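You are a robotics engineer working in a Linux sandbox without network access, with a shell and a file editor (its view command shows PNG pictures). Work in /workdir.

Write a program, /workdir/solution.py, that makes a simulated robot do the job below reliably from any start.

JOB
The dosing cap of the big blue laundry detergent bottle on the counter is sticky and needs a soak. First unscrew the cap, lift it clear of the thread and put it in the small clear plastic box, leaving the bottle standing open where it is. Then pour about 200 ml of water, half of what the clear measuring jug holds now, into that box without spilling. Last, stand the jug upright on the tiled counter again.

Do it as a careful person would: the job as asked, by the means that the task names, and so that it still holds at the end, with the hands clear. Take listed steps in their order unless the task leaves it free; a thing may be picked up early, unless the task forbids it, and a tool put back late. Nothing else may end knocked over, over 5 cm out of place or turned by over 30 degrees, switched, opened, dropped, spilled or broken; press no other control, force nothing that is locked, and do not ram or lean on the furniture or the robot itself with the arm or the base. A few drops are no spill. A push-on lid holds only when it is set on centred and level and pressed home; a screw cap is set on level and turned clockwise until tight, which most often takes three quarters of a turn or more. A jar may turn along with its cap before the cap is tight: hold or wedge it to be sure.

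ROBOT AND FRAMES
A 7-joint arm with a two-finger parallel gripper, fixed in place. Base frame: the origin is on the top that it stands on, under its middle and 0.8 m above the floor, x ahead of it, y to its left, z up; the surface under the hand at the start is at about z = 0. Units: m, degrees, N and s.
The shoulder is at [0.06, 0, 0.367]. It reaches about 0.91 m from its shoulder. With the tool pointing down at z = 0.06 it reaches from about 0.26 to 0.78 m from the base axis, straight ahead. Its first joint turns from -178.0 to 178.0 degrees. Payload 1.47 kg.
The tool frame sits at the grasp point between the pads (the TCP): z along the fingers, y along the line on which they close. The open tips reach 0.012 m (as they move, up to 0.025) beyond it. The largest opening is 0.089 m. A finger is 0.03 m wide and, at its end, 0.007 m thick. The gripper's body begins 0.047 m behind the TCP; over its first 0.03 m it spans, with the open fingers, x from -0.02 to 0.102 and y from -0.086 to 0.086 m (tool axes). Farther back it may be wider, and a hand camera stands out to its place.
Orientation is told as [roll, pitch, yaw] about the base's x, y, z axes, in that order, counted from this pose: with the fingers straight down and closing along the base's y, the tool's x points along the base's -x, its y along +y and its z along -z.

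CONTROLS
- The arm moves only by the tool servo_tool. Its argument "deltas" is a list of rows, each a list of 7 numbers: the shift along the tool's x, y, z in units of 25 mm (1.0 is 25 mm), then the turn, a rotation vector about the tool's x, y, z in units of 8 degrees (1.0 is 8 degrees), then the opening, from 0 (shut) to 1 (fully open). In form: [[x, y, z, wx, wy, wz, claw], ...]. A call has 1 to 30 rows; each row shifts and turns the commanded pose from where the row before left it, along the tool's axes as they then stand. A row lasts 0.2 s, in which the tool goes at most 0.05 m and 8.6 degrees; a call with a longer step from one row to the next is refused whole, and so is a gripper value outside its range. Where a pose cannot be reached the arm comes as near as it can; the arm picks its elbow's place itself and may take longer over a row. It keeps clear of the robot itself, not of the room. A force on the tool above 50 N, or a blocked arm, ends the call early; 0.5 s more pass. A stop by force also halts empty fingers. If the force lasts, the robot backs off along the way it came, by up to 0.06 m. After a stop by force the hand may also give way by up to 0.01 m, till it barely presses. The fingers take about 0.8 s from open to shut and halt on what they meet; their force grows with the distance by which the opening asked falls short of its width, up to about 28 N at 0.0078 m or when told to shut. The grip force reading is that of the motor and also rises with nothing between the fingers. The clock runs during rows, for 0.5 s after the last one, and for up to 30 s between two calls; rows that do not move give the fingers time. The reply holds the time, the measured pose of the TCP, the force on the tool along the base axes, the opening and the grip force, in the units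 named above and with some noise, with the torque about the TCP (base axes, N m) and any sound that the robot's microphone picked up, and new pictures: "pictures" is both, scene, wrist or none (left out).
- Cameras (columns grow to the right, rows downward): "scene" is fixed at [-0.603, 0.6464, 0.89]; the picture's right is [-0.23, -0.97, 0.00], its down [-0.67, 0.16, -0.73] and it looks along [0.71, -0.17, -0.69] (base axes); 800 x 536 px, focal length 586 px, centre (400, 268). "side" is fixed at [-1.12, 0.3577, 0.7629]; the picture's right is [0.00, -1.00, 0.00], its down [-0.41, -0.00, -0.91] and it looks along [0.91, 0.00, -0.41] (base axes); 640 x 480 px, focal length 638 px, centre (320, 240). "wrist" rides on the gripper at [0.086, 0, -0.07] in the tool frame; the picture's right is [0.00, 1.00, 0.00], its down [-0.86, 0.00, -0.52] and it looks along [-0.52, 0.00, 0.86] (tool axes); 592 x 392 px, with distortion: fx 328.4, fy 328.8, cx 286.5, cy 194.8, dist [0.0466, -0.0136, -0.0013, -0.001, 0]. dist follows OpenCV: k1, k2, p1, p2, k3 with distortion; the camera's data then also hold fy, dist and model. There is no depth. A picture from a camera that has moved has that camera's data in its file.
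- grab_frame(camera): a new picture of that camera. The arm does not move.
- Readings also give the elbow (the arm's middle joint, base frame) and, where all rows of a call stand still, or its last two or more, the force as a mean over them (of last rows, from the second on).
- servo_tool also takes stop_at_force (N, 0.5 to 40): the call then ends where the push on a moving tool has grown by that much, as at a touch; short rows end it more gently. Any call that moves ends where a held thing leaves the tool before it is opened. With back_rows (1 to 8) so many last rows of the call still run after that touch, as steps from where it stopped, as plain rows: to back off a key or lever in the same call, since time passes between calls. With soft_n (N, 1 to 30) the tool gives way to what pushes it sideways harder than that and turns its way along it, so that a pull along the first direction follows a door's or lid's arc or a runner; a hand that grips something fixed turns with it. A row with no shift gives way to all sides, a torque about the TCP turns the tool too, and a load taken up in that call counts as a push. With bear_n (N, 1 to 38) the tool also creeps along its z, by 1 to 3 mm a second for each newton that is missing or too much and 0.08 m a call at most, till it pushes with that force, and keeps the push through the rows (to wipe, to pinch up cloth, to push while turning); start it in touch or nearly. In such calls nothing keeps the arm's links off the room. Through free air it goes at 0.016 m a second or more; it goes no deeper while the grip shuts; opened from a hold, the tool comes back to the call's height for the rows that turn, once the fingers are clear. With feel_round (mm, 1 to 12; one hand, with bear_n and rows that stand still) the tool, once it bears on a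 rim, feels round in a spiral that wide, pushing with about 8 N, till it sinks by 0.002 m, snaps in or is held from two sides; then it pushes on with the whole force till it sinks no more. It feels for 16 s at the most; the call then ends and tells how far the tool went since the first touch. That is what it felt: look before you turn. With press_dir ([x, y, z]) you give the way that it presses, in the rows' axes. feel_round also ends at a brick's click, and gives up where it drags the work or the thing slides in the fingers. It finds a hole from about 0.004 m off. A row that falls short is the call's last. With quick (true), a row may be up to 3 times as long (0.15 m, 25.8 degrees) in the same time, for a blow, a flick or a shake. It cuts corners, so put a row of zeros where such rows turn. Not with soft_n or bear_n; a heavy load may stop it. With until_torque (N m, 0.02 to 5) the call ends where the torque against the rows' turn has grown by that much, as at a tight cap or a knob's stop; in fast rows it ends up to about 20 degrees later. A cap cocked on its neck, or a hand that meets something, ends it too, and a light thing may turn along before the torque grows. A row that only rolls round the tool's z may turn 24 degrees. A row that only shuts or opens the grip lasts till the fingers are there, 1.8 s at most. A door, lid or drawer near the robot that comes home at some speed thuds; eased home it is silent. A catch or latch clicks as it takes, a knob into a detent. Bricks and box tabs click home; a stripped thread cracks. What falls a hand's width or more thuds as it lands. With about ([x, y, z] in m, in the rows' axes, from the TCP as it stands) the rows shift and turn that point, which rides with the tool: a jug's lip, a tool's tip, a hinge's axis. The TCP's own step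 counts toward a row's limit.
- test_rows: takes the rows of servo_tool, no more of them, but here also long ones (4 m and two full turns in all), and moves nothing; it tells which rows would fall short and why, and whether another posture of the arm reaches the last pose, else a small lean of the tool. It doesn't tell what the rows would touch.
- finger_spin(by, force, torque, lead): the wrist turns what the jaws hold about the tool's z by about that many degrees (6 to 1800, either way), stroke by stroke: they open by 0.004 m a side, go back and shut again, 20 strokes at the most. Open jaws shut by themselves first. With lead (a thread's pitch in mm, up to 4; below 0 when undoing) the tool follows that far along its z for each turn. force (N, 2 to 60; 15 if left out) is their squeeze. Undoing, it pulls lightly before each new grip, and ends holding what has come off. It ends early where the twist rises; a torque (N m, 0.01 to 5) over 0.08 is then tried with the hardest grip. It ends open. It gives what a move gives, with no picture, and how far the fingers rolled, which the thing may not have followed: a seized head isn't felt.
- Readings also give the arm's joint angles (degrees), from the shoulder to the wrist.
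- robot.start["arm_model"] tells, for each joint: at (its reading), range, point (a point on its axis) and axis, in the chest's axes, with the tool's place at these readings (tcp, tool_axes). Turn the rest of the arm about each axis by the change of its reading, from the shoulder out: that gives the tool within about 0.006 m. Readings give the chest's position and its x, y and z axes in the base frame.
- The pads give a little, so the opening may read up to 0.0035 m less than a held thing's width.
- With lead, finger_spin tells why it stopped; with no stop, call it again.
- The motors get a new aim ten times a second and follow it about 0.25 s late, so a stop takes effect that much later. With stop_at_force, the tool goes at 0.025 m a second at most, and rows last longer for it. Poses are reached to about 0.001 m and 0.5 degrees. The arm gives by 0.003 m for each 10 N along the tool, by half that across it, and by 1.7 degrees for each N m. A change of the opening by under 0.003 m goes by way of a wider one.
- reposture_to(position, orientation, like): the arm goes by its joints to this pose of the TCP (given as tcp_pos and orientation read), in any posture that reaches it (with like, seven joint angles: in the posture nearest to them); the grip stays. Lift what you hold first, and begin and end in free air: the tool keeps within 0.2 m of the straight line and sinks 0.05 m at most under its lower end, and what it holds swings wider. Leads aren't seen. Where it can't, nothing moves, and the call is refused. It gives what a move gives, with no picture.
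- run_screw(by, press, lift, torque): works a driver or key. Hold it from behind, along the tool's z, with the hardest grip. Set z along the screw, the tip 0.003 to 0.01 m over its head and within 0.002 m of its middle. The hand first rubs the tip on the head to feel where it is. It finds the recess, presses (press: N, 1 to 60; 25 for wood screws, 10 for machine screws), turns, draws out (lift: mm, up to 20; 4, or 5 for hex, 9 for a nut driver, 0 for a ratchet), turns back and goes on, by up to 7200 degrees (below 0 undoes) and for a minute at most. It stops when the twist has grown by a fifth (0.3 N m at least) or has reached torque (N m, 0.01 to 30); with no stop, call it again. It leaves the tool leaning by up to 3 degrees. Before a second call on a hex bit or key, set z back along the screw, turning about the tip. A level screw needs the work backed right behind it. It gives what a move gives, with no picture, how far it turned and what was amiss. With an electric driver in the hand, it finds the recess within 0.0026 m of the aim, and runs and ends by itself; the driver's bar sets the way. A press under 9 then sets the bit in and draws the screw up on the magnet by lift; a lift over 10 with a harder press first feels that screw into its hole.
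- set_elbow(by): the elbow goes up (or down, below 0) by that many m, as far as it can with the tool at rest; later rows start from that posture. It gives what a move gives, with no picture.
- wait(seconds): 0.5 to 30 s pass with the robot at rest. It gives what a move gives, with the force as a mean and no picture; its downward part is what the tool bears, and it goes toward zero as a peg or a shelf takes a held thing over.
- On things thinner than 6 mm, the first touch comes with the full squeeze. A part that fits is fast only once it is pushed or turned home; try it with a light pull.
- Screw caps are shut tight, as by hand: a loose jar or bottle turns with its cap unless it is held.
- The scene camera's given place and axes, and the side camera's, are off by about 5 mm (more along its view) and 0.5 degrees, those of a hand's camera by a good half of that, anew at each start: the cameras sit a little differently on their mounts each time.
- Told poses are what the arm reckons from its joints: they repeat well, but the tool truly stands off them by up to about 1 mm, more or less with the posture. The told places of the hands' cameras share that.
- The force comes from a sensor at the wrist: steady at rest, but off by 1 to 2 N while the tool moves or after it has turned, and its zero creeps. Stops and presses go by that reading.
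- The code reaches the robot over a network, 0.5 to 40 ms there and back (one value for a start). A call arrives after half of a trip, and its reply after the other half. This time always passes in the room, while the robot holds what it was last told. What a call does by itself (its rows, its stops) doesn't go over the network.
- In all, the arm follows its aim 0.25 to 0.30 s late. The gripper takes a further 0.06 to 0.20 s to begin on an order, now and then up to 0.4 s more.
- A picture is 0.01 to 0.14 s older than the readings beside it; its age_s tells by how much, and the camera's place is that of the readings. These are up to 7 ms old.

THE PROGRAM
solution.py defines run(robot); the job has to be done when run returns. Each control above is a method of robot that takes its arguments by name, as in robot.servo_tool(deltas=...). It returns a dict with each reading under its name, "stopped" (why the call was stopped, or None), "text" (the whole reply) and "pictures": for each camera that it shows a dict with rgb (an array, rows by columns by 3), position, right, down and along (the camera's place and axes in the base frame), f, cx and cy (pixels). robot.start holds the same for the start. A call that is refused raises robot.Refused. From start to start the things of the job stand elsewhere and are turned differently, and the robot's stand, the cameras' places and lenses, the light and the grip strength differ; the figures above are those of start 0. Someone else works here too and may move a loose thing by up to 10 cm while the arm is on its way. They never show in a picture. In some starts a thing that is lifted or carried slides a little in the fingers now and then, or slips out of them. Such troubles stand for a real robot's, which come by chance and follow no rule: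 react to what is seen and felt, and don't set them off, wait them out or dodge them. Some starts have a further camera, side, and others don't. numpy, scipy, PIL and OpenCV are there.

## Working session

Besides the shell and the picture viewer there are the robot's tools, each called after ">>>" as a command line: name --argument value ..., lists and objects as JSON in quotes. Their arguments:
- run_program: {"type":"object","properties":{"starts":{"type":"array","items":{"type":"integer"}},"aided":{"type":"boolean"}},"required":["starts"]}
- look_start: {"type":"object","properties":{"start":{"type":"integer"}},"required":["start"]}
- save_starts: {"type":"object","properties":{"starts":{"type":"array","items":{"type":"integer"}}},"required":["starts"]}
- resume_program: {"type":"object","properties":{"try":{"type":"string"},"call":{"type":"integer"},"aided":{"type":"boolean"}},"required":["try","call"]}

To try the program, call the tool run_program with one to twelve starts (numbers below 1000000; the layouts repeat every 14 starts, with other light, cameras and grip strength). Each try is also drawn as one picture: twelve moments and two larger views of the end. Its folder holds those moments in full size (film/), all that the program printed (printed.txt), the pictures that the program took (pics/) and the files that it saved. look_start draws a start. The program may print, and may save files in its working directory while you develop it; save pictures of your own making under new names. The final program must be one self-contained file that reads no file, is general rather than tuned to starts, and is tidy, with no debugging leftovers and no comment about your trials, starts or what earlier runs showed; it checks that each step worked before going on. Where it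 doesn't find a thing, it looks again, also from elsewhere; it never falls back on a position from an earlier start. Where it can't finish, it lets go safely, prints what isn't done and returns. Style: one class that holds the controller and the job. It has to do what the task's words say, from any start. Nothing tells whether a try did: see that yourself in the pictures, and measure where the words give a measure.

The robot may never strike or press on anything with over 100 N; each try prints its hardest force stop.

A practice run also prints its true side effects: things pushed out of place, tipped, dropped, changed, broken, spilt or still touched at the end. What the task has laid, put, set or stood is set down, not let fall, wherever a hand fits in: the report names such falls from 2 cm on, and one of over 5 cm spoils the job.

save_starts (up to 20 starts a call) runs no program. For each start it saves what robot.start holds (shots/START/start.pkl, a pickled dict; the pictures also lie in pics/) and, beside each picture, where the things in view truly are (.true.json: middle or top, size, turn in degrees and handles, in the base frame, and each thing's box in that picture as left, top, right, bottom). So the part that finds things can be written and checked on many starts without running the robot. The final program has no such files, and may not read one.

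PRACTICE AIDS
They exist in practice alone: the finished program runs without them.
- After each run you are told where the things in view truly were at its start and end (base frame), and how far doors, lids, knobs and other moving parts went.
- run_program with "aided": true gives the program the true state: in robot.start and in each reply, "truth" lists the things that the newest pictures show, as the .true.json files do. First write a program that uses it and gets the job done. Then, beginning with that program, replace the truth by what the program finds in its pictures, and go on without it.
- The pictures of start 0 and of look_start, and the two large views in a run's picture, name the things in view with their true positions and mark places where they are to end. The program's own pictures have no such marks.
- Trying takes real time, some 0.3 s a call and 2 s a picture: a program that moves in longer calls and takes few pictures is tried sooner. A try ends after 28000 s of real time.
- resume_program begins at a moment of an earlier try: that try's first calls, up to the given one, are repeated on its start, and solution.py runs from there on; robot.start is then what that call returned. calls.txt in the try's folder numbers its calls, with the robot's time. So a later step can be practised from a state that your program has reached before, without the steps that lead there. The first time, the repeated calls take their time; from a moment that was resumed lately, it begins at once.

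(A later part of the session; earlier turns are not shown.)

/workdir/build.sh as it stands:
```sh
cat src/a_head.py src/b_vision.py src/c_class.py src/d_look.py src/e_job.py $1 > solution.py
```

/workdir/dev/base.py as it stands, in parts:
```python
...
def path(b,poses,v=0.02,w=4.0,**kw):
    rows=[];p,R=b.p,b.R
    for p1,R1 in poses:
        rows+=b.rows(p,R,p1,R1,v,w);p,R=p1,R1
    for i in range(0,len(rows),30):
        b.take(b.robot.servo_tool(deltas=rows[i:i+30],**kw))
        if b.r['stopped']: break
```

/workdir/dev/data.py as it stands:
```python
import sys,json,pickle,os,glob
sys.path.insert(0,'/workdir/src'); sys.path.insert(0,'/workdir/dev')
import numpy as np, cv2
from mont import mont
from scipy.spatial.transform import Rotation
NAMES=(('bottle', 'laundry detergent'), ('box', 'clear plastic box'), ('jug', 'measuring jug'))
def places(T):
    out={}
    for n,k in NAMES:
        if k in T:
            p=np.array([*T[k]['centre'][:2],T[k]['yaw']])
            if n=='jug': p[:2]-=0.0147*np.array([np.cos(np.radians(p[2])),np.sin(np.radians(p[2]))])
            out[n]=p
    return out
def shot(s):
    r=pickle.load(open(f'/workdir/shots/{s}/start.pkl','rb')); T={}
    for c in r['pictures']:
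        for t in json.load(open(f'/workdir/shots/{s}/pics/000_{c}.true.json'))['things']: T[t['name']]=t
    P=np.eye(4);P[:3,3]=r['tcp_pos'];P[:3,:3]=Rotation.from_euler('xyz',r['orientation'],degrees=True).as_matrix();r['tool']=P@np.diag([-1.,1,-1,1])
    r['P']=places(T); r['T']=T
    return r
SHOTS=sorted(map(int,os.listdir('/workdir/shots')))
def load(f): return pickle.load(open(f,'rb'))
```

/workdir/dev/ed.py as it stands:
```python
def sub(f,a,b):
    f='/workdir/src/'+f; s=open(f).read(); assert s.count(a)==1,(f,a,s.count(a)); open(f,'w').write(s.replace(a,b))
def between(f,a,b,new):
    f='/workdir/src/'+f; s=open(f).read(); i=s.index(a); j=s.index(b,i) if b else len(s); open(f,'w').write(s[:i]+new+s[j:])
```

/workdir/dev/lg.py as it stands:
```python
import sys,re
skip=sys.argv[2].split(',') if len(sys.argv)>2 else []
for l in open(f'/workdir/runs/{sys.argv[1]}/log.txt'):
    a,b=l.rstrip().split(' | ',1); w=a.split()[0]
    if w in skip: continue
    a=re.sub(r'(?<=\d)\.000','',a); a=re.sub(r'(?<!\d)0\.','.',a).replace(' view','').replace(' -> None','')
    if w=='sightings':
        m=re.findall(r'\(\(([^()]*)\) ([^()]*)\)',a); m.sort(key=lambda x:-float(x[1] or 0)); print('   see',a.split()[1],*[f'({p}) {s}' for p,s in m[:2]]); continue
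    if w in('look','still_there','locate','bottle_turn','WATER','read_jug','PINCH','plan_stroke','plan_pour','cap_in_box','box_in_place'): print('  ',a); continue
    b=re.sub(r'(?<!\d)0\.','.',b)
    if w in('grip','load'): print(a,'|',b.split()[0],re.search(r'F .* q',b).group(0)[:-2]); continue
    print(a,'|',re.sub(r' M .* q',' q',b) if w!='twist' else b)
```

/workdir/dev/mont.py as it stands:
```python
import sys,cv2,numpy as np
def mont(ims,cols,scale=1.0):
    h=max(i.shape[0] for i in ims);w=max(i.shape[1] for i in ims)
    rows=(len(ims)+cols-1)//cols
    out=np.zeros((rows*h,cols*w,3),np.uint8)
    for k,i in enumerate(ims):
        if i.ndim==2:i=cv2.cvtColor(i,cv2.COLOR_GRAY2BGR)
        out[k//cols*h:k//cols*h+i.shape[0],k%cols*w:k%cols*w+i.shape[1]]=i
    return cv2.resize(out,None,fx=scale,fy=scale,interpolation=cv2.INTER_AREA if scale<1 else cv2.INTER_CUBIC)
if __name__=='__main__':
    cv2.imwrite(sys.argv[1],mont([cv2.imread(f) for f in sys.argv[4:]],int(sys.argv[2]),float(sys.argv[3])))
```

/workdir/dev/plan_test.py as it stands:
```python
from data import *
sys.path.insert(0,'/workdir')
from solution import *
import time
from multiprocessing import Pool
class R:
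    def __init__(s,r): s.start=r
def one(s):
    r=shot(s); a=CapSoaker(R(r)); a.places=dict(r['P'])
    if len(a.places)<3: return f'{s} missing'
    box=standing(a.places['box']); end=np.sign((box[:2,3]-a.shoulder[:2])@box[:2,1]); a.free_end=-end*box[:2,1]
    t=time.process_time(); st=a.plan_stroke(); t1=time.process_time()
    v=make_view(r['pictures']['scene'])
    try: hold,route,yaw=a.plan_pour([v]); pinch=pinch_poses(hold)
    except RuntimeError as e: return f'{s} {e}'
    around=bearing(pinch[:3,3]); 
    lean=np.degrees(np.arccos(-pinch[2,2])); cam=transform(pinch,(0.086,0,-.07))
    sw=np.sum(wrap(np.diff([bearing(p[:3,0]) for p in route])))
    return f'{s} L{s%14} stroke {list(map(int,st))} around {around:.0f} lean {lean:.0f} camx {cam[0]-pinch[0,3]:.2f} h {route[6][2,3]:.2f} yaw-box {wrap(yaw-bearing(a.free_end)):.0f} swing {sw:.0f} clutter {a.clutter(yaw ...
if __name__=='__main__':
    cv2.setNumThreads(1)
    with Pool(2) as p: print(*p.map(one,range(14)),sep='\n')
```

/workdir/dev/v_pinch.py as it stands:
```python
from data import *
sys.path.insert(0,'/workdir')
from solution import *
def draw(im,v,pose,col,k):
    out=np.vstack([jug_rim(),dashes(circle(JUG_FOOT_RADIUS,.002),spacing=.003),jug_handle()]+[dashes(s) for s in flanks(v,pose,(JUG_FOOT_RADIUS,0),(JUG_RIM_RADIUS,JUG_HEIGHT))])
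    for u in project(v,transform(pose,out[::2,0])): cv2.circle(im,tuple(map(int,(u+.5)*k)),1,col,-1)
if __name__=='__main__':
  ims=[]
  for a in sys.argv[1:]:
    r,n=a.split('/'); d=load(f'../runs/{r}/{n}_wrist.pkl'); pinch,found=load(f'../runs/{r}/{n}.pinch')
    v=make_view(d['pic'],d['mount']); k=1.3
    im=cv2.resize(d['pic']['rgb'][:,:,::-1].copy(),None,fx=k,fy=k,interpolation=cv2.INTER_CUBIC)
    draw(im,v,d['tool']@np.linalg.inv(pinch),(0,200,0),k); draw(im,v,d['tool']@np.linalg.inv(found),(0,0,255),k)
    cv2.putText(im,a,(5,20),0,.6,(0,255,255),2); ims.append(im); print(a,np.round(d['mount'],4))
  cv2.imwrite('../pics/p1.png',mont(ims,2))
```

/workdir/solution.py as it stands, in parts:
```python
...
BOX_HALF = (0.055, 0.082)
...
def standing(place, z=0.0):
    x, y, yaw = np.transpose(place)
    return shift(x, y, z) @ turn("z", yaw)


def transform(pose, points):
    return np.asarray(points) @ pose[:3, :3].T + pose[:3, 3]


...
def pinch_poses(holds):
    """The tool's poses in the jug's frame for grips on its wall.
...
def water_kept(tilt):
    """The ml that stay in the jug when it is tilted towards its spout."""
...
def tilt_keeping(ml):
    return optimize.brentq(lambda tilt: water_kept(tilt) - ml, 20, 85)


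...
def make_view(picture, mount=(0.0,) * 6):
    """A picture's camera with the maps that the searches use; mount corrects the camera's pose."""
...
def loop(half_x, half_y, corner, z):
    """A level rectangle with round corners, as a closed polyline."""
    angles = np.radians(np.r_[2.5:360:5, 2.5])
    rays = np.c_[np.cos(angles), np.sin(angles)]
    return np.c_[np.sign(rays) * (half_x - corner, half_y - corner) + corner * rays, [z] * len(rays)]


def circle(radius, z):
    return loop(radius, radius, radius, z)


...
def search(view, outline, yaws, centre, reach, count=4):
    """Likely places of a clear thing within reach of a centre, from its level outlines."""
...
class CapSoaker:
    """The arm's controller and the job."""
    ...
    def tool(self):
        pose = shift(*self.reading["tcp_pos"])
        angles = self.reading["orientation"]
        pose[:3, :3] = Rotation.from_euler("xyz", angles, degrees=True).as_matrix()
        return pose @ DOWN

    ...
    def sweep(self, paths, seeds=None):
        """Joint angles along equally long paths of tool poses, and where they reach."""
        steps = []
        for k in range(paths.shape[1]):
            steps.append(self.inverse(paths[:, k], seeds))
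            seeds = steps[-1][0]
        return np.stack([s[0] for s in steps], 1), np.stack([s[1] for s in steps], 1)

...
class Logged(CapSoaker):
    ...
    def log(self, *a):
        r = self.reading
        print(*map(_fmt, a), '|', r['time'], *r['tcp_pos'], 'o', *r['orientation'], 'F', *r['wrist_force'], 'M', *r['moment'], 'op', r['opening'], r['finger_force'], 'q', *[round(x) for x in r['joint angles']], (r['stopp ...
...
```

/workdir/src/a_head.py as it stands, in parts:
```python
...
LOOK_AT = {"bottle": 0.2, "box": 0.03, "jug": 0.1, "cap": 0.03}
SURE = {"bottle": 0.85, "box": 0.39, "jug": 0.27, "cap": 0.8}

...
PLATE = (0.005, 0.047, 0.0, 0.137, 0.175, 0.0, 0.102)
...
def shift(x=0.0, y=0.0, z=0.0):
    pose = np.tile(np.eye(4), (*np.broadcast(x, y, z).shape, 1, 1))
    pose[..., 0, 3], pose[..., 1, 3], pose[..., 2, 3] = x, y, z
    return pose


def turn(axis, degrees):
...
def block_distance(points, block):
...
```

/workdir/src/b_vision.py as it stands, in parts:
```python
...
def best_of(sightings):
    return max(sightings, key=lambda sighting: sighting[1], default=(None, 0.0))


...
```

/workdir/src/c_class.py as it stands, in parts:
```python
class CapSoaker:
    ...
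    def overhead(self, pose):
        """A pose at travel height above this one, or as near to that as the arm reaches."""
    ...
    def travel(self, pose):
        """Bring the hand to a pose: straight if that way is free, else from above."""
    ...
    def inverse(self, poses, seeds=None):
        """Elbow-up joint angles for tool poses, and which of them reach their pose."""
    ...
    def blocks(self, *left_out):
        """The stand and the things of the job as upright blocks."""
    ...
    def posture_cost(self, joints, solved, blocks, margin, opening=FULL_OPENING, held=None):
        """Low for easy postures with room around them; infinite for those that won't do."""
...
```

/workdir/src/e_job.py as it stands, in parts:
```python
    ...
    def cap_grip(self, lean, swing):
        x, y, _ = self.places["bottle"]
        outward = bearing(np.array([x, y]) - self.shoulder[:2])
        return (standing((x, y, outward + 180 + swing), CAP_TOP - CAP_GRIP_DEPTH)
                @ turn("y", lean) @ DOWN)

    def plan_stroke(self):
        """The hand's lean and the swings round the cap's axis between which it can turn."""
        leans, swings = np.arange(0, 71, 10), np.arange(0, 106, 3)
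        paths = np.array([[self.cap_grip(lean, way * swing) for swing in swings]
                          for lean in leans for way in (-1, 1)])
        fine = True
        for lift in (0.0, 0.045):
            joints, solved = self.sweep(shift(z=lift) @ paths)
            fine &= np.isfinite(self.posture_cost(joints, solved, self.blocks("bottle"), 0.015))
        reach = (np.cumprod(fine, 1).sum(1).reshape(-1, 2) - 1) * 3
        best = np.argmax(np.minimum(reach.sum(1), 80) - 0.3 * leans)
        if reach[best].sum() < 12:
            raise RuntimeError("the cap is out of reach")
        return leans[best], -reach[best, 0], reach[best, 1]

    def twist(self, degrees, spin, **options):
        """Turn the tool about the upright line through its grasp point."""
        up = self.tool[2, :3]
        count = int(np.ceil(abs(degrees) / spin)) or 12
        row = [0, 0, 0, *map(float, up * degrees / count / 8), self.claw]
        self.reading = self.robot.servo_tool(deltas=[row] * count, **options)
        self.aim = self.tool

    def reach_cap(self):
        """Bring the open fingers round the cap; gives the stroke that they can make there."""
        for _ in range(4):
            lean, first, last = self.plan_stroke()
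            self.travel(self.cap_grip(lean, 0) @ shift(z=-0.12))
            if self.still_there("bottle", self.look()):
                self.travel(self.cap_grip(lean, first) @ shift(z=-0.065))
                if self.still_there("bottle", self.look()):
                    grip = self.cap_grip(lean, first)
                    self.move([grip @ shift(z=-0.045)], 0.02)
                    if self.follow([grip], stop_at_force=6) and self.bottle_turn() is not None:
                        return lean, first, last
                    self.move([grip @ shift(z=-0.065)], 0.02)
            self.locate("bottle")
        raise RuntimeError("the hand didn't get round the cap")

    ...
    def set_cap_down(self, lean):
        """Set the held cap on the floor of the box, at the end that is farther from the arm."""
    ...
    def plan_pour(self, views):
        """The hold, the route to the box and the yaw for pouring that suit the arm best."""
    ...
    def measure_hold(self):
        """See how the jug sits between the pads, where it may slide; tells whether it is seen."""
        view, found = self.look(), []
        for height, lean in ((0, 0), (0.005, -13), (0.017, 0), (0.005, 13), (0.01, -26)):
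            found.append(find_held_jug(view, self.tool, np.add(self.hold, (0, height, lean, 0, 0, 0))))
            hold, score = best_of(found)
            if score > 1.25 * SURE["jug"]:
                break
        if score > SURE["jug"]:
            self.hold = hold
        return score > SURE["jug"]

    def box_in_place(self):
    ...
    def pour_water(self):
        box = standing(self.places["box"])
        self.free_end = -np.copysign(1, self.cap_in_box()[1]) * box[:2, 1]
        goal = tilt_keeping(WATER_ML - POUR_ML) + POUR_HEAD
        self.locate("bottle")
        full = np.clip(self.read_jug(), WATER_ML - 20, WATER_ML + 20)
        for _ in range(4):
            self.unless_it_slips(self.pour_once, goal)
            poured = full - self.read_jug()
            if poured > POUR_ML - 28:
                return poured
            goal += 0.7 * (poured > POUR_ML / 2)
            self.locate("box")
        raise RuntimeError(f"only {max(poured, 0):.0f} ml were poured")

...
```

```bash
cd /workdir/dev && cat > pourfit.py <<'E'
from data import *
import re
sys.path.insert(0,'/workdir')
from solution import *
for r in sorted(sum([glob.glob(f'../runs/{p}*') for p in sys.argv[1:]],[])):
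    L=open(r+'/log.txt').read().split('\n'); w=None; cur=[]
    for l in L:
        if l.startswith('plan_pour'): nom=np.array(list(map(float,re.search(r'-> \(\(([^)]*)\)',l).group(1).split()))); cur=[]; n5=0
        if l.startswith('look'): n=int(l.split()[1])
        if l.startswith('load 5'): n5+=1
        if l.startswith('PINCH'):
            h=np.array(list(map(float,re.search(r'\(([^)]*)\)',l).group(1).split())))/(1,1000,1,1000,1,1); cur.append((float(l.split('tilt')[1].split()[0]),h,n))
        if l.startswith('read_jug'):
            ml=float(l.split()[2])
            if cur and max(c[0] for c in cur)>55:
                t,h,n=max(cur,key=lambda c:c[0]); tool=load(f'{r}/{n}_wrist.pkl')['tool']
                f=lambda h:np.degrees(np.arccos((tool@np.linalg.inv(pinch_poses(h)))[2,2]))
                e=tilt_keeping(ml)
                print(r[8:].ljust(13),f'a{nom[0]:4.0f} l{nom[2]:3.0f} left {ml:.0f} n5 {n5} head: meas {t-e:.2f} nominal {f(nom)-e:.2f} first {f(cur[0][1])-e:.2f} at42 {f(cur[1][1])-e:.2f}  leans',*[f'{c[1][2]-nom[2]:.1f}' for c in cur],' roll',f'{h[4]:.1f}')
            cur=[]
print(water_kept(61)-water_kept(62))
E
python pourfit.py 021 022 023
```

```text
021_start12   a  52 l  0 left 193 n5 1 head: meas 2.05 nominal 2.00 first 2.87 at42 2.44  leans 0.6 0.4 0.1 -0.0 -0.1 1.4  roll 0.3
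021_start13   a -52 l  0 left 204 n5 1 head: meas 3.01 nominal 5.63 first 6.26 at42 5.38  leans -0.0 0.9 2.7 3.0 3.1 3.0  roll -0.4
021_start4    a 107 l 12 left 174 n5 1 head: meas 1.33 nominal 1.68 first 1.73 at42 1.36  leans 0.1 -0.5 -0.5 -0.5 -0.8 -0.7  roll -0.5
021_start7    a  72 l 25 left 189 n5 1 head: meas 2.08 nominal 2.82 first 2.62 at42 2.52  leans 0.0 -0.1 -0.3 -0.5 -0.0 -1.7  roll -0.8
021_start8    a  72 l 25 left 195 n5 1 head: meas 2.53 nominal 2.89 first 2.56 at42 2.64  leans -0.3 -0.2 -0.6 -0.2 -0.2 -0.1  roll -0.7
021_start9    a  92 l 25 left 189 n5 1 head: meas 1.96 nominal 2.50 first 2.12 at42 2.33  leans -0.3 -0.1 -0.5 -0.5 -0.5 -0.2  roll -0.5
022_start210  a  92 l 25 left 187 n5 1 head: meas 2.35 nominal 3.13 first 2.19 at42 2.22  leans -0.9 -0.9 -0.9 -0.8 -0.9 -1.0  roll -0.9
022_start211  a -92 l 25 left 190 n5 1 head: meas 1.95 nominal 2.53 first 2.19 at42 2.65  leans -0.3 0.2 -0.4 -0.5 -0.5 -0.5  roll -0.5
022_start212  a  92 l 25 left 189 n5 1 head: meas 2.04 nominal 2.95 first 1.94 at42 2.08  leans -0.9 -0.8 -0.7 -0.8 -0.8 0.1  roll -0.7
022_start213  a  92 l 25 left 397 n5 1 head: meas 5.60 nominal 14.07 first 11.79 at42 3.04  leans -2.2 -10.9 -6.5 -8.4 -11.2 -3.4  roll -0.0
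022_start213  a  92 l 25 left 201 n5 1 head: meas 2.46 nominal 2.54 first 2.54 at42 2.93  leans 0.0 0.4 0.2 -0.2 0.1 -3.7  roll -0.9
022_start214  a  92 l 12 left 188 n5 1 head: meas 2.42 nominal 2.84 first 2.91 at42 2.23  leans 0.1 -0.6 -0.4 -0.5 -0.6 -1.7  roll -0.8
022_start215  a  92 l  0 left 187 n5 1 head: meas 1.86 nominal 2.35 first 2.20 at42 1.96  leans -0.2 -0.5 -0.6 -0.5 -0.5 -0.2  roll 0.4
022_start216  a  92 l 25 left 198 n5 1 head: meas 2.24 nominal 2.30 first 2.53 at42 2.48  leans 0.3 0.3 0.2 -0.0 -0.0 -0.0  roll -0.8
022_start217  a  72 l 25 left 195 n5 1 head: meas 1.87 nominal 2.29 first 2.37 at42 2.39  leans 0.3 0.3 0.3 0.0 0.7 0.3  roll -1.9
022_start220  a  72 l 25 left 193 n5 2 head: meas 2.10 nominal 3.28 first 2.90 at42 2.83  leans -0.1 -0.2 -0.4 -0.8 -0.9 -0.3 -0.0  roll -1.2
022_start221  a 107 l 25 left 196 n5 1 head: meas 2.33 nominal 2.00 first 2.21 at42 2.18  leans 0.1 0.0 0.2 0.1 0.2 -0.2  roll -0.6
022_start222  a  52 l  0 left 194 n5 1 head: meas 2.45 nominal 2.29 first 3.22 at42 2.84  leans 0.7 0.4 -0.1 0.1 -0.3 0.4  roll 0.2
022_start223  a -52 l  0 left 202 n5 1 head: meas 2.84 nominal 2.97 first 3.35 at42 2.99  leans -0.1 0.4 0.5 0.5 0.7 0.6  roll 0.5
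023_start1    a -92 l 25 left 197 n5 1 head: meas 2.67 nominal 5.64 first 3.65 at42 2.78  leans -2.1 -3.0 -3.1 -3.1 -3.0 -9.5  roll -0.8
023_start11   a 107 l 25 left 203 n5 1 head: meas 2.53 nominal 5.92 first 2.64 at42 2.66  leans -3.4 -3.5 -3.7 -3.8 -3.8 -8.4  roll -0.7
023_start12   a  52 l  0 left 193 n5 1 head: meas 2.21 nominal 1.98 first 2.56 at42 2.15  leans 0.4 0.1 0.3 0.1 -0.0 0.9  roll 0.3
023_start5    a  92 l  0 left 195 n5 1 head: meas 14.09 nominal 5.73 first 5.64 at42 5.45  leans 0.0 -0.2 -3.4 -4.2 -0.3 12.0 -25.8 -3.3 -13.7 -2.6 8.6 -29.2 -3.3 -2.4  roll 0.3
023_start6    a -92 l 25 left 225 n5 1 head: meas 3.71 nominal 2.18 first 2.54 at42 3.56  leans 0.3 1.3 1.4 1.4 1.2 0.1  roll -2.0
023_start6    a -92 l 25 left 180 n5 2 head: meas 2.42 nominal 2.87 first 2.84 at42 4.06  leans -0.1 1.1 0.9 -0.3 -0.5 0.2 -0.7  roll -0.8
19.18661737344894
```

```bash
cd /workdir && python dev/lg.py 023_start5 sightings,twist,grip,follow,reposture | grep -B1 -A1 PINCH | tail -32 | cut -c1-110; cd dev; python v_pinch.py $(ls ../runs/023_start5/*.pinch | tail -4 | head -2 | sed 's#../runs/##; s#.pinch##') $(ls ../runs/023_start6/*.pinch | sed -n '4p;6p' | sed 's#../runs/##; s#.pinch##') 022_start215/27 022_start215/25
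```

```text
   look 28 wrist
--
   look 31 wrist
   PINCH .469 (93.578 117.935 .041 .492 .625 -89.203) tilt .351
   look 32 wrist
--
   look 37 wrist
   PINCH .428 (93.256 113.096 .049 1.336 .539 -91.286) tilt .492
   look 38 wrist
--
   look 41 wrist
   PINCH .404 (94.314 113.145 -.178 1.395 .337 -91.083) tilt 41.581
load -> 4.650 | 302.2 F -.1 .5 -4.6 M .47 -.07 -.03 op .006 27.8
--
   look 42 wrist
   PINCH .312 (93.852 112.999 -3.358 .995 .225 -90.825) tilt 58.770
   PINCH .198 (95.210 111.754 -4.179 1.072 .147 -91.724) tilt 57.894
   PINCH .184 (95.523 130.320 -.300 .975 -.010 -90.059) tilt 61.884
   PINCH .221 (90.571 118.763 12.027 .938 .404 -89.719) tilt 74.156
   PINCH .102 (94.370 125.265 -25.761 1.195 -.014 -88.008) tilt 36.659
load 5 -> 2.810 | 335.4 F -.5 .2 -2.7 M .42 -.01 .03 op .006 27.4
   look 43 wrist
   PINCH .317 (93.162 113.006 -3.299 1.072 .239 -90.928) tilt 64.664
   PINCH .151 (96.410 122.366 -13.681 1.190 .297 -88.121) tilt 54.525
   PINCH .164 (93.202 130.542 -2.624 1.101 .287 -92) tilt 65.254
   PINCH .213 (93.871 120.044 8.573 1.117 .343 -91.999) tilt 76.396
   PINCH .110 (93.032 118.260 -29.226 1.071 .011 -90.547) tilt 38.869
   look 44 wrist
   PINCH .359 (93.697 112.920 -3.340 1.089 .090 -91.346) tilt 44.940
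   look 45 wrist
   PINCH .452 (97.939 119.005 -2.356 .483 .377 -90.794) tilt 1
   look 46 wrist
023_start5/42 [ 0.0021  0.     -0.002   0.      0.      0.125 ]
023_start5/43 [ 0.0021  0.     -0.002   0.      0.      0.125 ]
023_start6/52 [0.0014 0.0022 0.001  0.     0.     0.125 ]
023_start6/54 [0.0014 0.0022 0.001  0.     0.     0.125 ]
022_start215/27 [ 0.0038 -0.003  -0.0026  0.      0.      0.3125]
022_start215/25 [ 0.0038 -0.003  -0.0026  0.      0.      0.3125]
```

View /workdir/pics/p1.png

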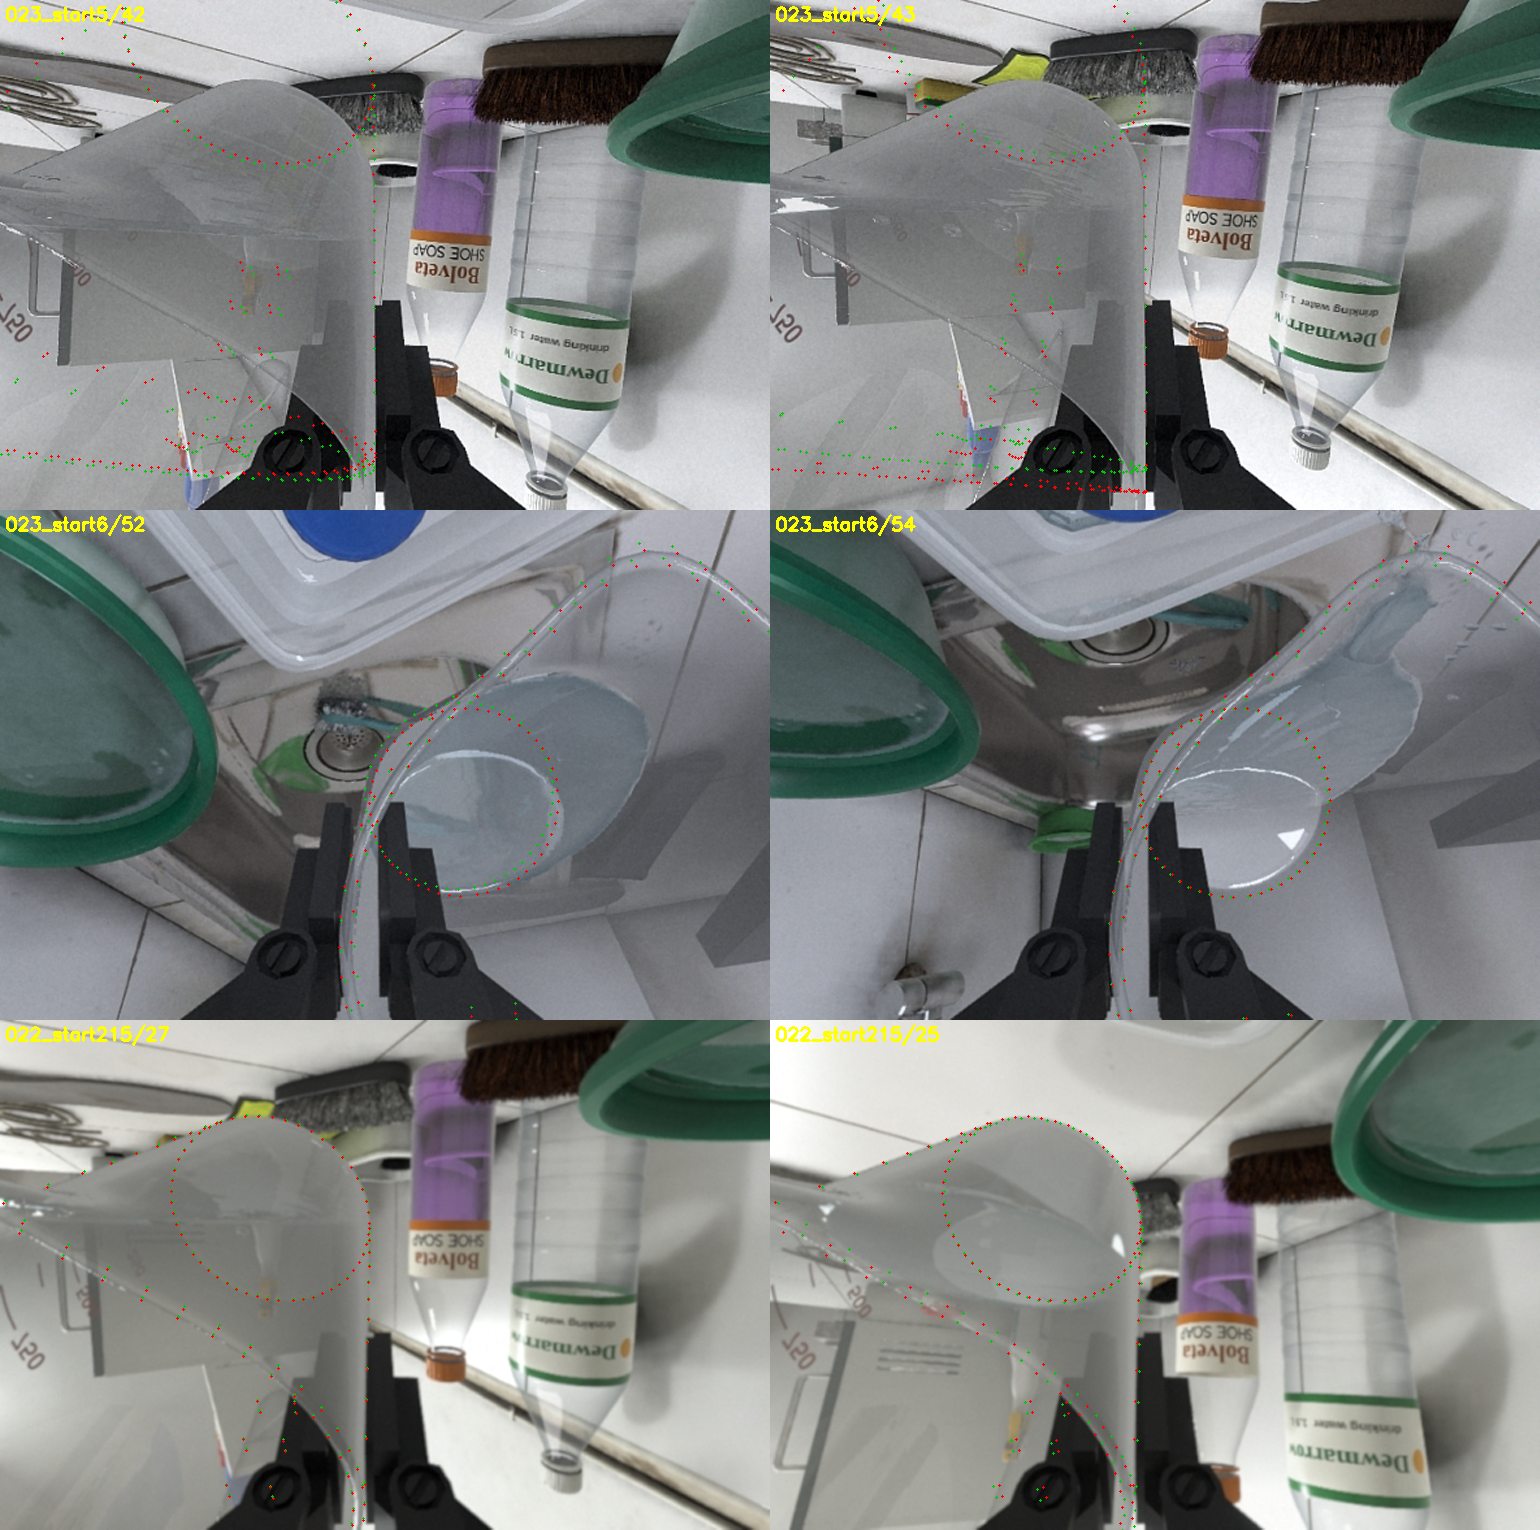

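```bash
cd /workdir/dev && python - <<'E'
from ed import *
sub('e_job.py','''            if score > 1.25 * SURE["jug"]:
                break
        if score > SURE["jug"]:
            self.hold = hold
        return score > SURE["jug"]
''','''            if score > SURE["held jug"]:
                break
        if score < 0.65 * SURE["held jug"]:
            return False
        self.hold = hold
        return True
''')
sub('a_head.py','"jug": 0.27, "cap": 0.8}','"jug": 0.27, "cap": 0.8, "held jug": 0.34}')
sub('e_job.py','POUR_ML - 28','POUR_ML - 22')
E
cd .. && sh build.sh src/z_log.py && cd dev && cat > map_stroke.py <<'E'
from data import *
sys.path.insert(0,'/workdir')
from solution import *
from multiprocessing import Pool
class R:
    def __init__(s,r): s.start=r
r=shot(0)
def row(x):
    a=CapSoaker(R(r)); out=f'{x:5.2f} '
    for y in np.arange(.96,-.5,-.06):
        a.places={'bottle':np.array([x,y,0.])}
        if block_distance(np.array([x,y,0.]),PLATE)<.05: out+='  ## '; continue
        try: l,f,g=a.plan_stroke(); out+=f'{l:3.0f}/{min((g-f)//20,9):.0f}'
        except RuntimeError: out+='  -- '
    return out
if __name__=='__main__':
    cv2.setNumThreads(1)
    print('      '+''.join(f'{y:5.2f}' for y in np.arange(.96,-.5,-.06)))
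    with Pool(2) as p: print(*p.map(row,np.arange(.78,-.15,-.06)),sep='\n')
    print([ (s,np.round(shot(s)['P']['bottle'][:2],2).tolist()) for s in range(14)])
E
OMP_NUM_THREADS=1 python map_stroke.py
```

```text
       0.96 0.90 0.84 0.78 0.72 0.66 0.60 0.54 0.48 0.42 0.36 0.30 0.24 0.18 0.12 0.06-0.00-0.06-0.12-0.18-0.24-0.30-0.36-0.42-0.48
 0.78   --   --   --   --   --   --   --   --  60/3 50/3 40/4 30/4 30/5 20/5 20/6 20/6 10/4 20/6 20/6 20/5 30/5 30/4 40/4 50/3 60/3
 0.72   --   --   --   --   --   --   --  50/2 50/4 30/4 20/4 20/6 10/6  0/9  0/9  0/9  0/9  0/9  0/9  0/9 10/6 20/6 20/4 30/4 50/4
 0.66   --   --   --   --   --   --  50/3 40/4 30/4 20/5 10/7  0/9  0/9  0/9  0/9  0/9  0/9  0/9  0/9  0/9  0/9  0/9 10/7 20/5 30/4
 0.60   --   --   --   --   --  50/2 40/4 30/5 20/6  0/9  0/9  0/9  0/9  0/9  0/9  0/9  0/9  0/9  0/9  0/9  0/9  0/9  0/9  0/9 20/6
 0.54   --   --   --   --  60/3 50/4 30/4 20/6  0/9  0/9  0/9  0/9  0/9  0/9  0/9  0/9  0/9  0/9  0/9  0/9  0/9  0/9  0/9  0/9  0/9
 0.48   --   --   --  60/1 50/3 30/4 20/5  0/9  0/9  0/9  0/9  0/9  0/9  0/9  0/9  0/9  0/9  0/9  0/9  0/9  0/9  0/9  0/9  0/9  0/9
 0.42   --   --   --  60/3 40/4 20/4 10/7  0/9  0/9  0/9  0/9  0/9  0/9  0/9  0/9  0/9  0/9  0/9  0/9  0/9  0/9  0/9  0/9  0/9  0/9
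 0.36   --   --   --  50/3 30/4 20/6  0/9  0/9  0/9  0/9  0/9  0/9  0/9  0/9  0/9  0/9  0/9  0/9  0/9  0/9  0/9  0/9  0/9  0/9  0/9
 0.30   --   --  60/2 50/4 30/5 10/6  0/9  0/9  0/9  0/9  0/9  0/9  0/9  0/9  0/9  0/9  0/9  0/9  0/9  0/9  0/9  0/9  0/9  0/9  0/9
 0.24   --   --  60/3 40/4 20/5  0/9  0/9  0/9  0/9  0/9  0/9  0/9  0/9  0/9  0/9  --   --   --   0/9  0/9  0/9  0/9  0/9  0/9  0/9
 0.18   --   --  50/3 40/5 20/6  0/9  0/9  0/9  0/9  0/9  0/9  0/9  ##   ##   ##   ##   ##   ##   ##   0/9  0/9  0/9  0/9  0/9  0/9
 0.12   --   --  50/3 30/4 20/6  0/9  0/9  0/9  0/9  0/9  0/9  0/9  ##   ##   ##   ##   ##   ##   ##   --   0/9  0/9  0/9  0/9  0/9
 0.06   --   --  50/3 30/4 10/4  0/9  0/9  0/9  0/9  0/9  0/9  0/9  ##   ##   ##   ##   ##   ##   ##   --   0/9  0/9  0/9  0/9  0/9
-0.00   --   --  50/3 30/4 20/6  0/9  0/9  0/9  0/9  --   --   --   ##   ##   ##   ##   ##   ##   ##   --   0/9  0/9  0/9  0/9  0/9
-0.06   --   --  50/3 40/5 20/6  0/9  0/9  0/9  --   --   --   --   ##   ##   ##   ##   ##   ##   ##   0/9  0/9  0/9  0/9  0/9  0/9
-0.12   --   --  60/3 40/4 20/5  0/9  0/9  0/9  --   --   --   --   ##   ##   ##   ##   ##   ##   ##   0/9  0/9  0/9  0/9  0/9  0/9
[(0, [0.08, 0.76]), (1, [0.67, 0.05]), (2, [0.01, 0.86]), (3, [0.26, 0.14]), (4, [0.36, 0.41]), (5, [0.13, 0.34]), (6, [0.01, -0.22]), (7, [-0.0, 0.53]), (8, [0.32, 0.15]), (9, [0.38, 0.06]), (10, [0.58, 0.51]), (11, [0.55, -0.04]), (12, [0.5, 0.04]), (13, [0.44, 0.03])]
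```

```bash
cd /workdir/dev && python - <<'E'
from ed import *
between('e_job.py','    def plan_stroke','    def twist','''    def plan_stroke(self):
        """The hand's lean and the swings round the cap's axis between which it can turn."""
        leans, swings = np.arange(-20, 71, 10), np.arange(-105, 106, 3)
        grips = np.array([[self.cap_grip(lean, swing) for swing in swings] for lean in leans])
        fine, strokes = True, []
        for paths in (grips, shift(z=0.045) @ grips, grips @ shift(z=-0.06)):
            joints, solved = self.inverse(paths.reshape(-1, 4, 4))
            fine &= np.isfinite(self.posture_cost(joints, solved, self.blocks("bottle"), 0.015))
        for lean, row in zip(leans, fine.reshape(len(leans), -1)):
            for span in ndimage.find_objects(ndimage.label(row)[0]):
                first, last = swings[span][[0, -1]]
                if last - first >= 12:
                    merit = min(last - first, 80) - max(0.3 * lean, -0.6 * lean)
                    strokes.append(((lean, first, last), merit))
        if not strokes:
            raise RuntimeError("the cap is out of reach")
        return best_of(strokes)[0]

''')
sub('e_job.py','''            self.travel(self.cap_grip(lean, 0) @ shift(z=-0.12))
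''','''            self.travel(self.overhead(self.cap_grip(lean, (first + last) / 2) @ shift(z=-0.12))[0])
''')
E
cd .. && sh build.sh src/z_log.py && cd dev && OMP_NUM_THREADS=1 python map_stroke.py; OMP_NUM_THREADS=1 python plan_test.py
```

```text
       0.96 0.90 0.84 0.78 0.72 0.66 0.60 0.54 0.48 0.42 0.36 0.30 0.24 0.18 0.12 0.06-0.00-0.06-0.12-0.18-0.24-0.30-0.36-0.42-0.48
 0.78   --   --   --   --   --   --   --   --  70/3 50/3 40/4 30/4 30/5 20/5 20/6 20/6 10/4 20/6 20/6 20/5 30/5 30/4 40/4 50/3 70/3
 0.72   --   --   --   --   --   --   --  70/4 50/4 30/4 20/4 20/6 10/6 10/8  0/9  0/9  0/9  0/9  0/9 10/8 10/6 20/6 20/4 30/4 50/4
 0.66   --   --   --   --   --   --  60/3 40/4 30/4 20/5 10/6  0/9  0/9  0/9  0/9  0/9  0/9  0/9  0/9  0/9  0/9  0/9 10/6 20/5 30/4
 0.60   --   --   --   --   --  70/4 40/4 30/5 20/6 10/8  0/9  0/9  0/9  0/9  0/9  0/9  0/9  0/9  0/9  0/9  0/9  0/9  0/9 10/8 20/6
 0.54   --   --   --   --  70/3 50/4 30/4 20/6  0/9  0/9  0/9  0/9  0/9  0/9  0/9  0/9  0/9  0/9  0/9  0/9  0/9  0/9  0/9  0/9  0/9
 0.48   --   --   --  60/1 50/3 30/4 20/5 10/8  0/9  0/9  0/9  0/9  0/9  0/9  0/9  0/9  0/9  0/9  0/9  0/9  0/9  0/9  0/9  0/9  0/9
 0.42   --   --   --  70/3 40/4 20/4 10/6  0/9  0/9  0/9  0/9  0/9  0/9  0/9  0/9  0/9  0/9  0/9  0/9  0/9  0/9  0/9  0/9  0/9  0/9
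 0.36   --   --   --  50/3 30/4 20/6  0/9  0/9  0/9  0/9  0/9  0/9  0/9  0/9  0/9  0/9  0/9  0/9  0/9  0/9  0/9  0/9  0/9  0/9  0/9
 0.30   --   --  60/2 50/4 30/5 10/6  0/9  0/9  0/9  0/9  0/9  0/9  0/9  0/9  0/9  0/9  0/9  0/9  0/9  0/9  0/9  0/9  0/9  0/9  0/9
 0.24   --   --  70/3 40/4 20/5 10/8  0/9  0/9  0/9  0/9  0/9  0/9  0/9  0/9  0/9-10/6-10/4-10/6  0/9  0/9  0/9  0/9  0/9  0/9  0/9
 0.18   --   --  60/3 40/5 20/6  0/9  0/9  0/9  0/9  0/9  0/9  0/9  ##   ##   ##   ##   ##   ##   ##   0/9  0/9  0/9  0/9  0/9  0/9
 0.12   --   --  60/4 30/4 20/6  0/9  0/9  0/9  0/9  0/9  0/9  0/9  ##   ##   ##   ##   ##   ##   ## -10/6  0/9  0/9  0/9  0/9  0/9
 0.06   --   --  60/4 30/4 10/4  0/9  0/9  0/9  0/9  0/9  0/9  0/9  ##   ##   ##   ##   ##   ##   ## -10/4  0/9  0/9  0/9  0/9  0/9
-0.00   --   --  60/4 30/4 20/6  0/9  0/9  0/9  0/9 20/3 30/3 20/3  ##   ##   ##   ##   ##   ##   ## -10/6  0/9  0/9  0/9  0/9  0/9
-0.06   --   --  60/3 40/5 20/6  0/9  0/9  0/9-10/5 50/3 40/3 40/2  ##   ##   ##   ##   ##   ##   ##   0/9  0/9  0/9  0/9  0/9  0/9
-0.12   --   --  70/3 40/4 20/5 10/8  0/9  0/9-20/7 50/3 50/3 50/1  ##   ##   ##   ##   ##   ##   ##   0/9  0/9  0/9  0/9  0/9  0/9
[(0, [0.08, 0.76]), (1, [0.67, 0.05]), (2, [0.01, 0.86]), (3, [0.26, 0.14]), (4, [0.36, 0.41]), (5, [0.13, 0.34]), (6, [0.01, -0.22]), (7, [-0.0, 0.53]), (8, [0.32, 0.15]), (9, [0.38, 0.06]), (10, [0.58, 0.51]), (11, [0.55, -0.04]), (12, [0.5, 0.04]), (13, [0.44, 0.03])]
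0 L0 stroke [20, -39, 39] around 88 lean 25 camx -0.05 h 0.11 yaw-box -12 swing -102 clutter 0.00 t 0.4 3.4
1 L1 stroke [0, -105, 105] around -88 lean 25 camx -0.05 h 0.11 yaw-box -57 swing 15 clutter 0.00 t 0.2 1.9
2 L2 stroke [70, -36, 36] around 88 lean 25 camx -0.05 h 0.11 yaw-box -12 swing -179 clutter 0.00 t 0.5 3.9
3 L3 stroke [0, -105, 105] around 88 lean 25 camx -0.05 h 0.11 yaw-box 33 swing 42 clutter 0.00 t 0.2 2.6
4 L4 stroke [0, -105, 105] around 90 lean 13 camx -0.07 h 0.11 yaw-box -42 swing -138 clutter 0.00 t 0.2 2.6
5 L5 stroke [0, -105, 105] around 92 lean 4 camx -0.09 h 0.14 yaw-box 108 swing 192 clutter 0.00 t 0.2 2.1
6 L6 stroke [0, -105, 105] around -88 lean 25 camx -0.05 h 0.11 yaw-box -117 swing 43 clutter 0.00 t 0.3 2.8
7 L7 stroke [0, -105, 105] around 70 lean 13 camx -0.06 h 0.11 yaw-box 93 swing -64 clutter 0.00 t 0.2 2.0
8 L8 stroke [0, -105, 105] around 68 lean 25 camx -0.04 h 0.11 yaw-box 63 swing 80 clutter 0.00 t 0.2 3.2
9 L9 stroke [0, -105, 105] around 88 lean 25 camx -0.05 h 0.11 yaw-box 48 swing 42 clutter 0.00 t 0.2 2.5
10 L10 stroke [20, -60, 60] around 68 lean 25 camx -0.04 h 0.33 yaw-box -12 swing -231 clutter 0.00 t 0.4 5.9
11 L11 stroke [0, -105, 105] around 103 lean 25 camx -0.05 h 0.11 yaw-box 78 swing 9 clutter 0.00 t 0.2 2.1
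12 L12 stroke [0, -105, 105] around 50 lean 13 camx -0.05 h 0.11 yaw-box 18 swing -61 clutter 0.00 t 0.2 1.7
13 L13 stroke [0, -105, 105] around -52 lean 4 camx 0.07 h 0.11 yaw-box 48 swing -9 clutter 0.00 t 0.2 2.4
```

```bash
cd /workdir/dev && grep -h plan_stroke ../runs/022_start21[02]/log.txt | cut -c1-40; python - <<'E'
from ed import *
sub('e_job.py','''        grips = np.array([[self.cap_grip(lean, swing) for swing in swings] for lean in leans])
        fine, strokes = True, []
        for paths in (grips, shift(z=0.045) @ grips, grips @ shift(z=-0.06)):
            joints, solved = self.inverse(paths.reshape(-1, 4, 4))
''','''        grips = np.array([self.cap_grip(lean, swing) for lean in leans for swing in swings])
        fine, strokes = self.inverse(grips @ shift(z=-0.07))[1], []
        for lift in (0.0, 0.045):
            joints, solved = self.inverse(shift(z=lift) @ grips)
''')
E
cd .. && sh build.sh src/z_log.py && cd dev && cat > mc_plan.py <<'E'
from data import *
sys.path.insert(0,'/workdir')
from solution import *
from multiprocessing import Pool
class R:
    def __init__(s,r): s.start=r
def outline(name,p):
    pts={'bottle':loop(.083,.046,.03,0),'box':loop(*BOX_HALF,.02,0),'jug':np.vstack([circle(.06,0),[(.1,0,0),(-.073,0,0)]])}[name]
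    return transform(standing(p),pts)
def one(s):
    r=shot(s); v=make_view(r['pictures']['scene']); rng=np.random.default_rng(s); out=[]; n=0
    for name in ('bottle','box','jug')*N:
        a=CapSoaker(R(r))
        while True:
            a.places=dict(r['P']); an=rng.uniform(0,6.283); d=rng.uniform(.04,.1)
            a.places[name]=a.places[name]+(d*np.cos(an),d*np.sin(an),rng.uniform(-20,20))
            if min(block_distance(outline(name,a.places[name]),b).min() for b in a.blocks(name))>.02: break
        box=standing(a.places['box']); end=np.sign((box[:2,3]-a.shoulder[:2])@box[:2,1]); a.free_end=-end*box[:2,1]
        try:
            lean=a.plan_stroke()[0]
            class Stop(Exception): pass
            def tr(p): raise Stop
            a.travel=tr
            try: a.set_cap_down(lean)
            except Stop: pass
            a.plan_pour([v]); n+=1
        except RuntimeError as e: out.append(f'\n    {name} {np.round(a.places[name],3)} {e}')
    return f'{s} ok {n}'+''.join(out)
N=4
if __name__=='__main__':
    cv2.setNumThreads(1)
    with Pool(2) as p: print(*p.map(one,range(14)),sep='\n')
E
OMP_NUM_THREADS=1 python plan_test.py | cut -c1-40 | head -3; OMP_NUM_THREADS=1 timeout 550 python mc_plan.py
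```

```text
plan_stroke -> (20 -42 42) | 21.1 0.174 
plan_stroke -> (60 -33 33) | 21.3 0.1123
0 L0 stroke [20, -39, 39] around 88 lean
1 L1 stroke [0, -105, 105] around -88 le
2 L2 stroke [70, -36, 36] around 88 lean
0 ok 12
1 ok 12
2 ok 10
    bottle [4.0000e-03 9.1900e-01 3.8569e+01] the cap is out of reach
    bottle [-0.032  0.893 19.838] the cap is out of reach
3 ok 12
4 ok 12
5 ok 12
6 ok 12
7 ok 12
8 ok 12
9 ok 12
10 ok 12
11 ok 12
12 ok 12
13 ok 12
```

```bash
cd /workdir/dev && python - <<'E'
from ed import *
between('e_job.py','    def plan_stroke','    def twist','''    def plan_stroke(self):
        """The hand's lean and the swings round the cap's axis between which it can turn."""
        leans, swings = np.arange(-20, 61, 10), np.arange(0, 106, 3)
        paths = np.array([[self.cap_grip(lean, way * swing) for swing in swings]
                          for lean in leans for way in (-1, 1)])
        fine, strokes = self.sweep(paths @ shift(z=-0.07))[1], []
        for lift in (0.0, 0.045):
            joints, solved = self.sweep(shift(z=lift) @ paths)
            fine &= np.isfinite(self.posture_cost(joints, solved, self.blocks("bottle"), 0.015))
        for lean, back, forth in zip(leans, fine[::2], fine[1::2]):
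            for span in ndimage.find_objects(ndimage.label(np.r_[back[::-1], forth])[0]):
                first, last = np.r_[-swings[::-1], swings][span][[0, -1]]
                if last - first >= 12:
                    merit = min(last - first, 80) - max(0.3 * lean, -0.6 * lean)
                    strokes.append(((lean, first, last), merit))
        if not strokes:
            raise RuntimeError("the cap is out of reach")
        return best_of(strokes)[0]

''')
E
cd .. && sh build.sh src/z_log.py && cd dev && OMP_NUM_THREADS=1 python plan_test.py | cut -c1-30 | tr '\n' ' '; cat > l2.py <<'E'
from data import *
sys.path.insert(0,'/workdir')
from solution import *
class R:
    def __init__(s,r): s.start=r
a=CapSoaker(R(shot(2))); a.places=dict(shot(2)['P'])
for y in (.86,.87,.88,.89,.90,.92,.94,.96):
    a.places['bottle'][1]=y
    try: st=a.plan_stroke()
    except RuntimeError: st=None
    j,s=a.inverse(np.array([a.cap_grip(l,0) for l in (50,60,70,80,90)]))
    print(y,st,[(int(q[3]),int(q[5])) if k else None for q,k in zip(j,s)])
E
python l2.py
```

```text
0 L0 stroke [20, -39, 39] arou 1 L1 stroke [0, -105, 105] aro 2 L2 stroke [50, -21, 21] arou 3 L3 stroke [0, -105, 105] aro 4 L4 stroke [0, -105, 105] aro 5 L5 stroke [0, -105, 105] aro 6 L6 stroke [0, -105, 105] aro 7 L7 stroke [0, -105, 105] aro 8 L8 stroke [0, -105, 105] aro 9 L9 stroke [0, -105, 105] aro 10 L10 stroke [20, -60, 60] ar 11 L11 stroke [0, -105, 105] a 12 L12 stroke [0, -105, 105] a 13 L13 stroke [0, -105, 105] a 0.86 (np.int64(50), np.int64(-21), np.int64(21)) [(54, 13), (62, -4), (63, -18), (58, -30), (44, -38)]
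0.87 (np.int64(50), np.int64(-12), np.int64(12)) [(47, 16), (56, -1), (58, -16), (52, -27), (32, -31)]
0.88 None [(37, 21), (50, 1), (51, -13), (44, -23), None]
0.89 None [None, (41, 5), (43, -9), (31, -17), None]
0.9 None [None, None, (27, -1), None, None]
0.92 None [None, None, None, None, None]
0.94 None [None, None, None, None, None]
0.96 None [None, None, None, None, None]
```

```bash
cd /workdir/dev && grep -h plan_stroke ../runs/019_start2/log.txt | cut -c1-40; python - <<'E'
from ed import *
sub('e_job.py','''        fine, strokes = self.sweep(paths @ shift(z=-0.07))[1], []
        for lift in (0.0, 0.045):''','''        fine, strokes = True, []
        for lift in (0.0, 0.05):''')
sub('e_job.py','np.arange(-20, 61, 10)','np.arange(-20, 71, 10)')
E
cd .. && sh build.sh src/z_log.py && cd dev && OMP_NUM_THREADS=1 python plan_test.py | cut -c1-30 | tr '\n' ' '; sed -i 's/for y in (.86,.87,.88,.89,.90,.92,.94,.96)/for y in (.84,.85,.855,.858,.86,.862,.865,.87,.88,.89)/' l2.py; python l2.py
```

```text
plan_stroke -> (60 -33 33) | 24.7 0.1098
0 L0 stroke [20, -39, 39] arou 1 L1 stroke [0, -105, 105] aro 2 L2 stroke [60, -33, 33] arou 3 L3 stroke [0, -105, 105] aro 4 L4 stroke [0, -105, 105] aro 5 L5 stroke [0, -105, 105] aro 6 L6 stroke [0, -105, 105] aro 7 L7 stroke [0, -105, 105] aro 8 L8 stroke [0, -105, 105] aro 9 L9 stroke [0, -105, 105] aro 10 L10 stroke [20, -57, 57] ar 11 L11 stroke [0, -105, 105] a 12 L12 stroke [0, -105, 105] a 13 L13 stroke [0, -105, 105] a 0.84 (np.int64(50), np.int64(-33), np.int64(33)) [(65, 8), (71, -8), (72, -23), (68, -35), (58, -44)]
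0.85 (np.int64(50), np.int64(-30), np.int64(30)) [(60, 10), (67, -6), (68, -21), (63, -33), (52, -41)]
0.855 (np.int64(60), np.int64(-36), np.int64(36)) [(58, 11), (64, -5), (66, -19), (61, -32), (48, -39)]
0.858 (np.int64(60), np.int64(-33), np.int64(33)) [(56, 12), (63, -4), (64, -19), (59, -31), (46, -38)]
0.86 (np.int64(60), np.int64(-33), np.int64(33)) [(54, 13), (62, -4), (63, -18), (58, -30), (44, -38)]
0.862 (np.int64(60), np.int64(-30), np.int64(30)) [(53, 13), (61, -3), (62, -18), (57, -30), (42, -37)]
0.865 (np.int64(60), np.int64(-30), np.int64(30)) [(51, 14), (59, -2), (60, -17), (55, -29), (39, -35)]
0.87 (np.int64(60), np.int64(-27), np.int64(27)) [(47, 16), (56, -1), (58, -16), (52, -27), (32, -31)]
0.88 (np.int64(60), np.int64(-18), np.int64(18)) [(37, 21), (50, 1), (51, -13), (44, -23), None]
0.89 None [None, (41, 5), (43, -9), (31, -17), None]
```

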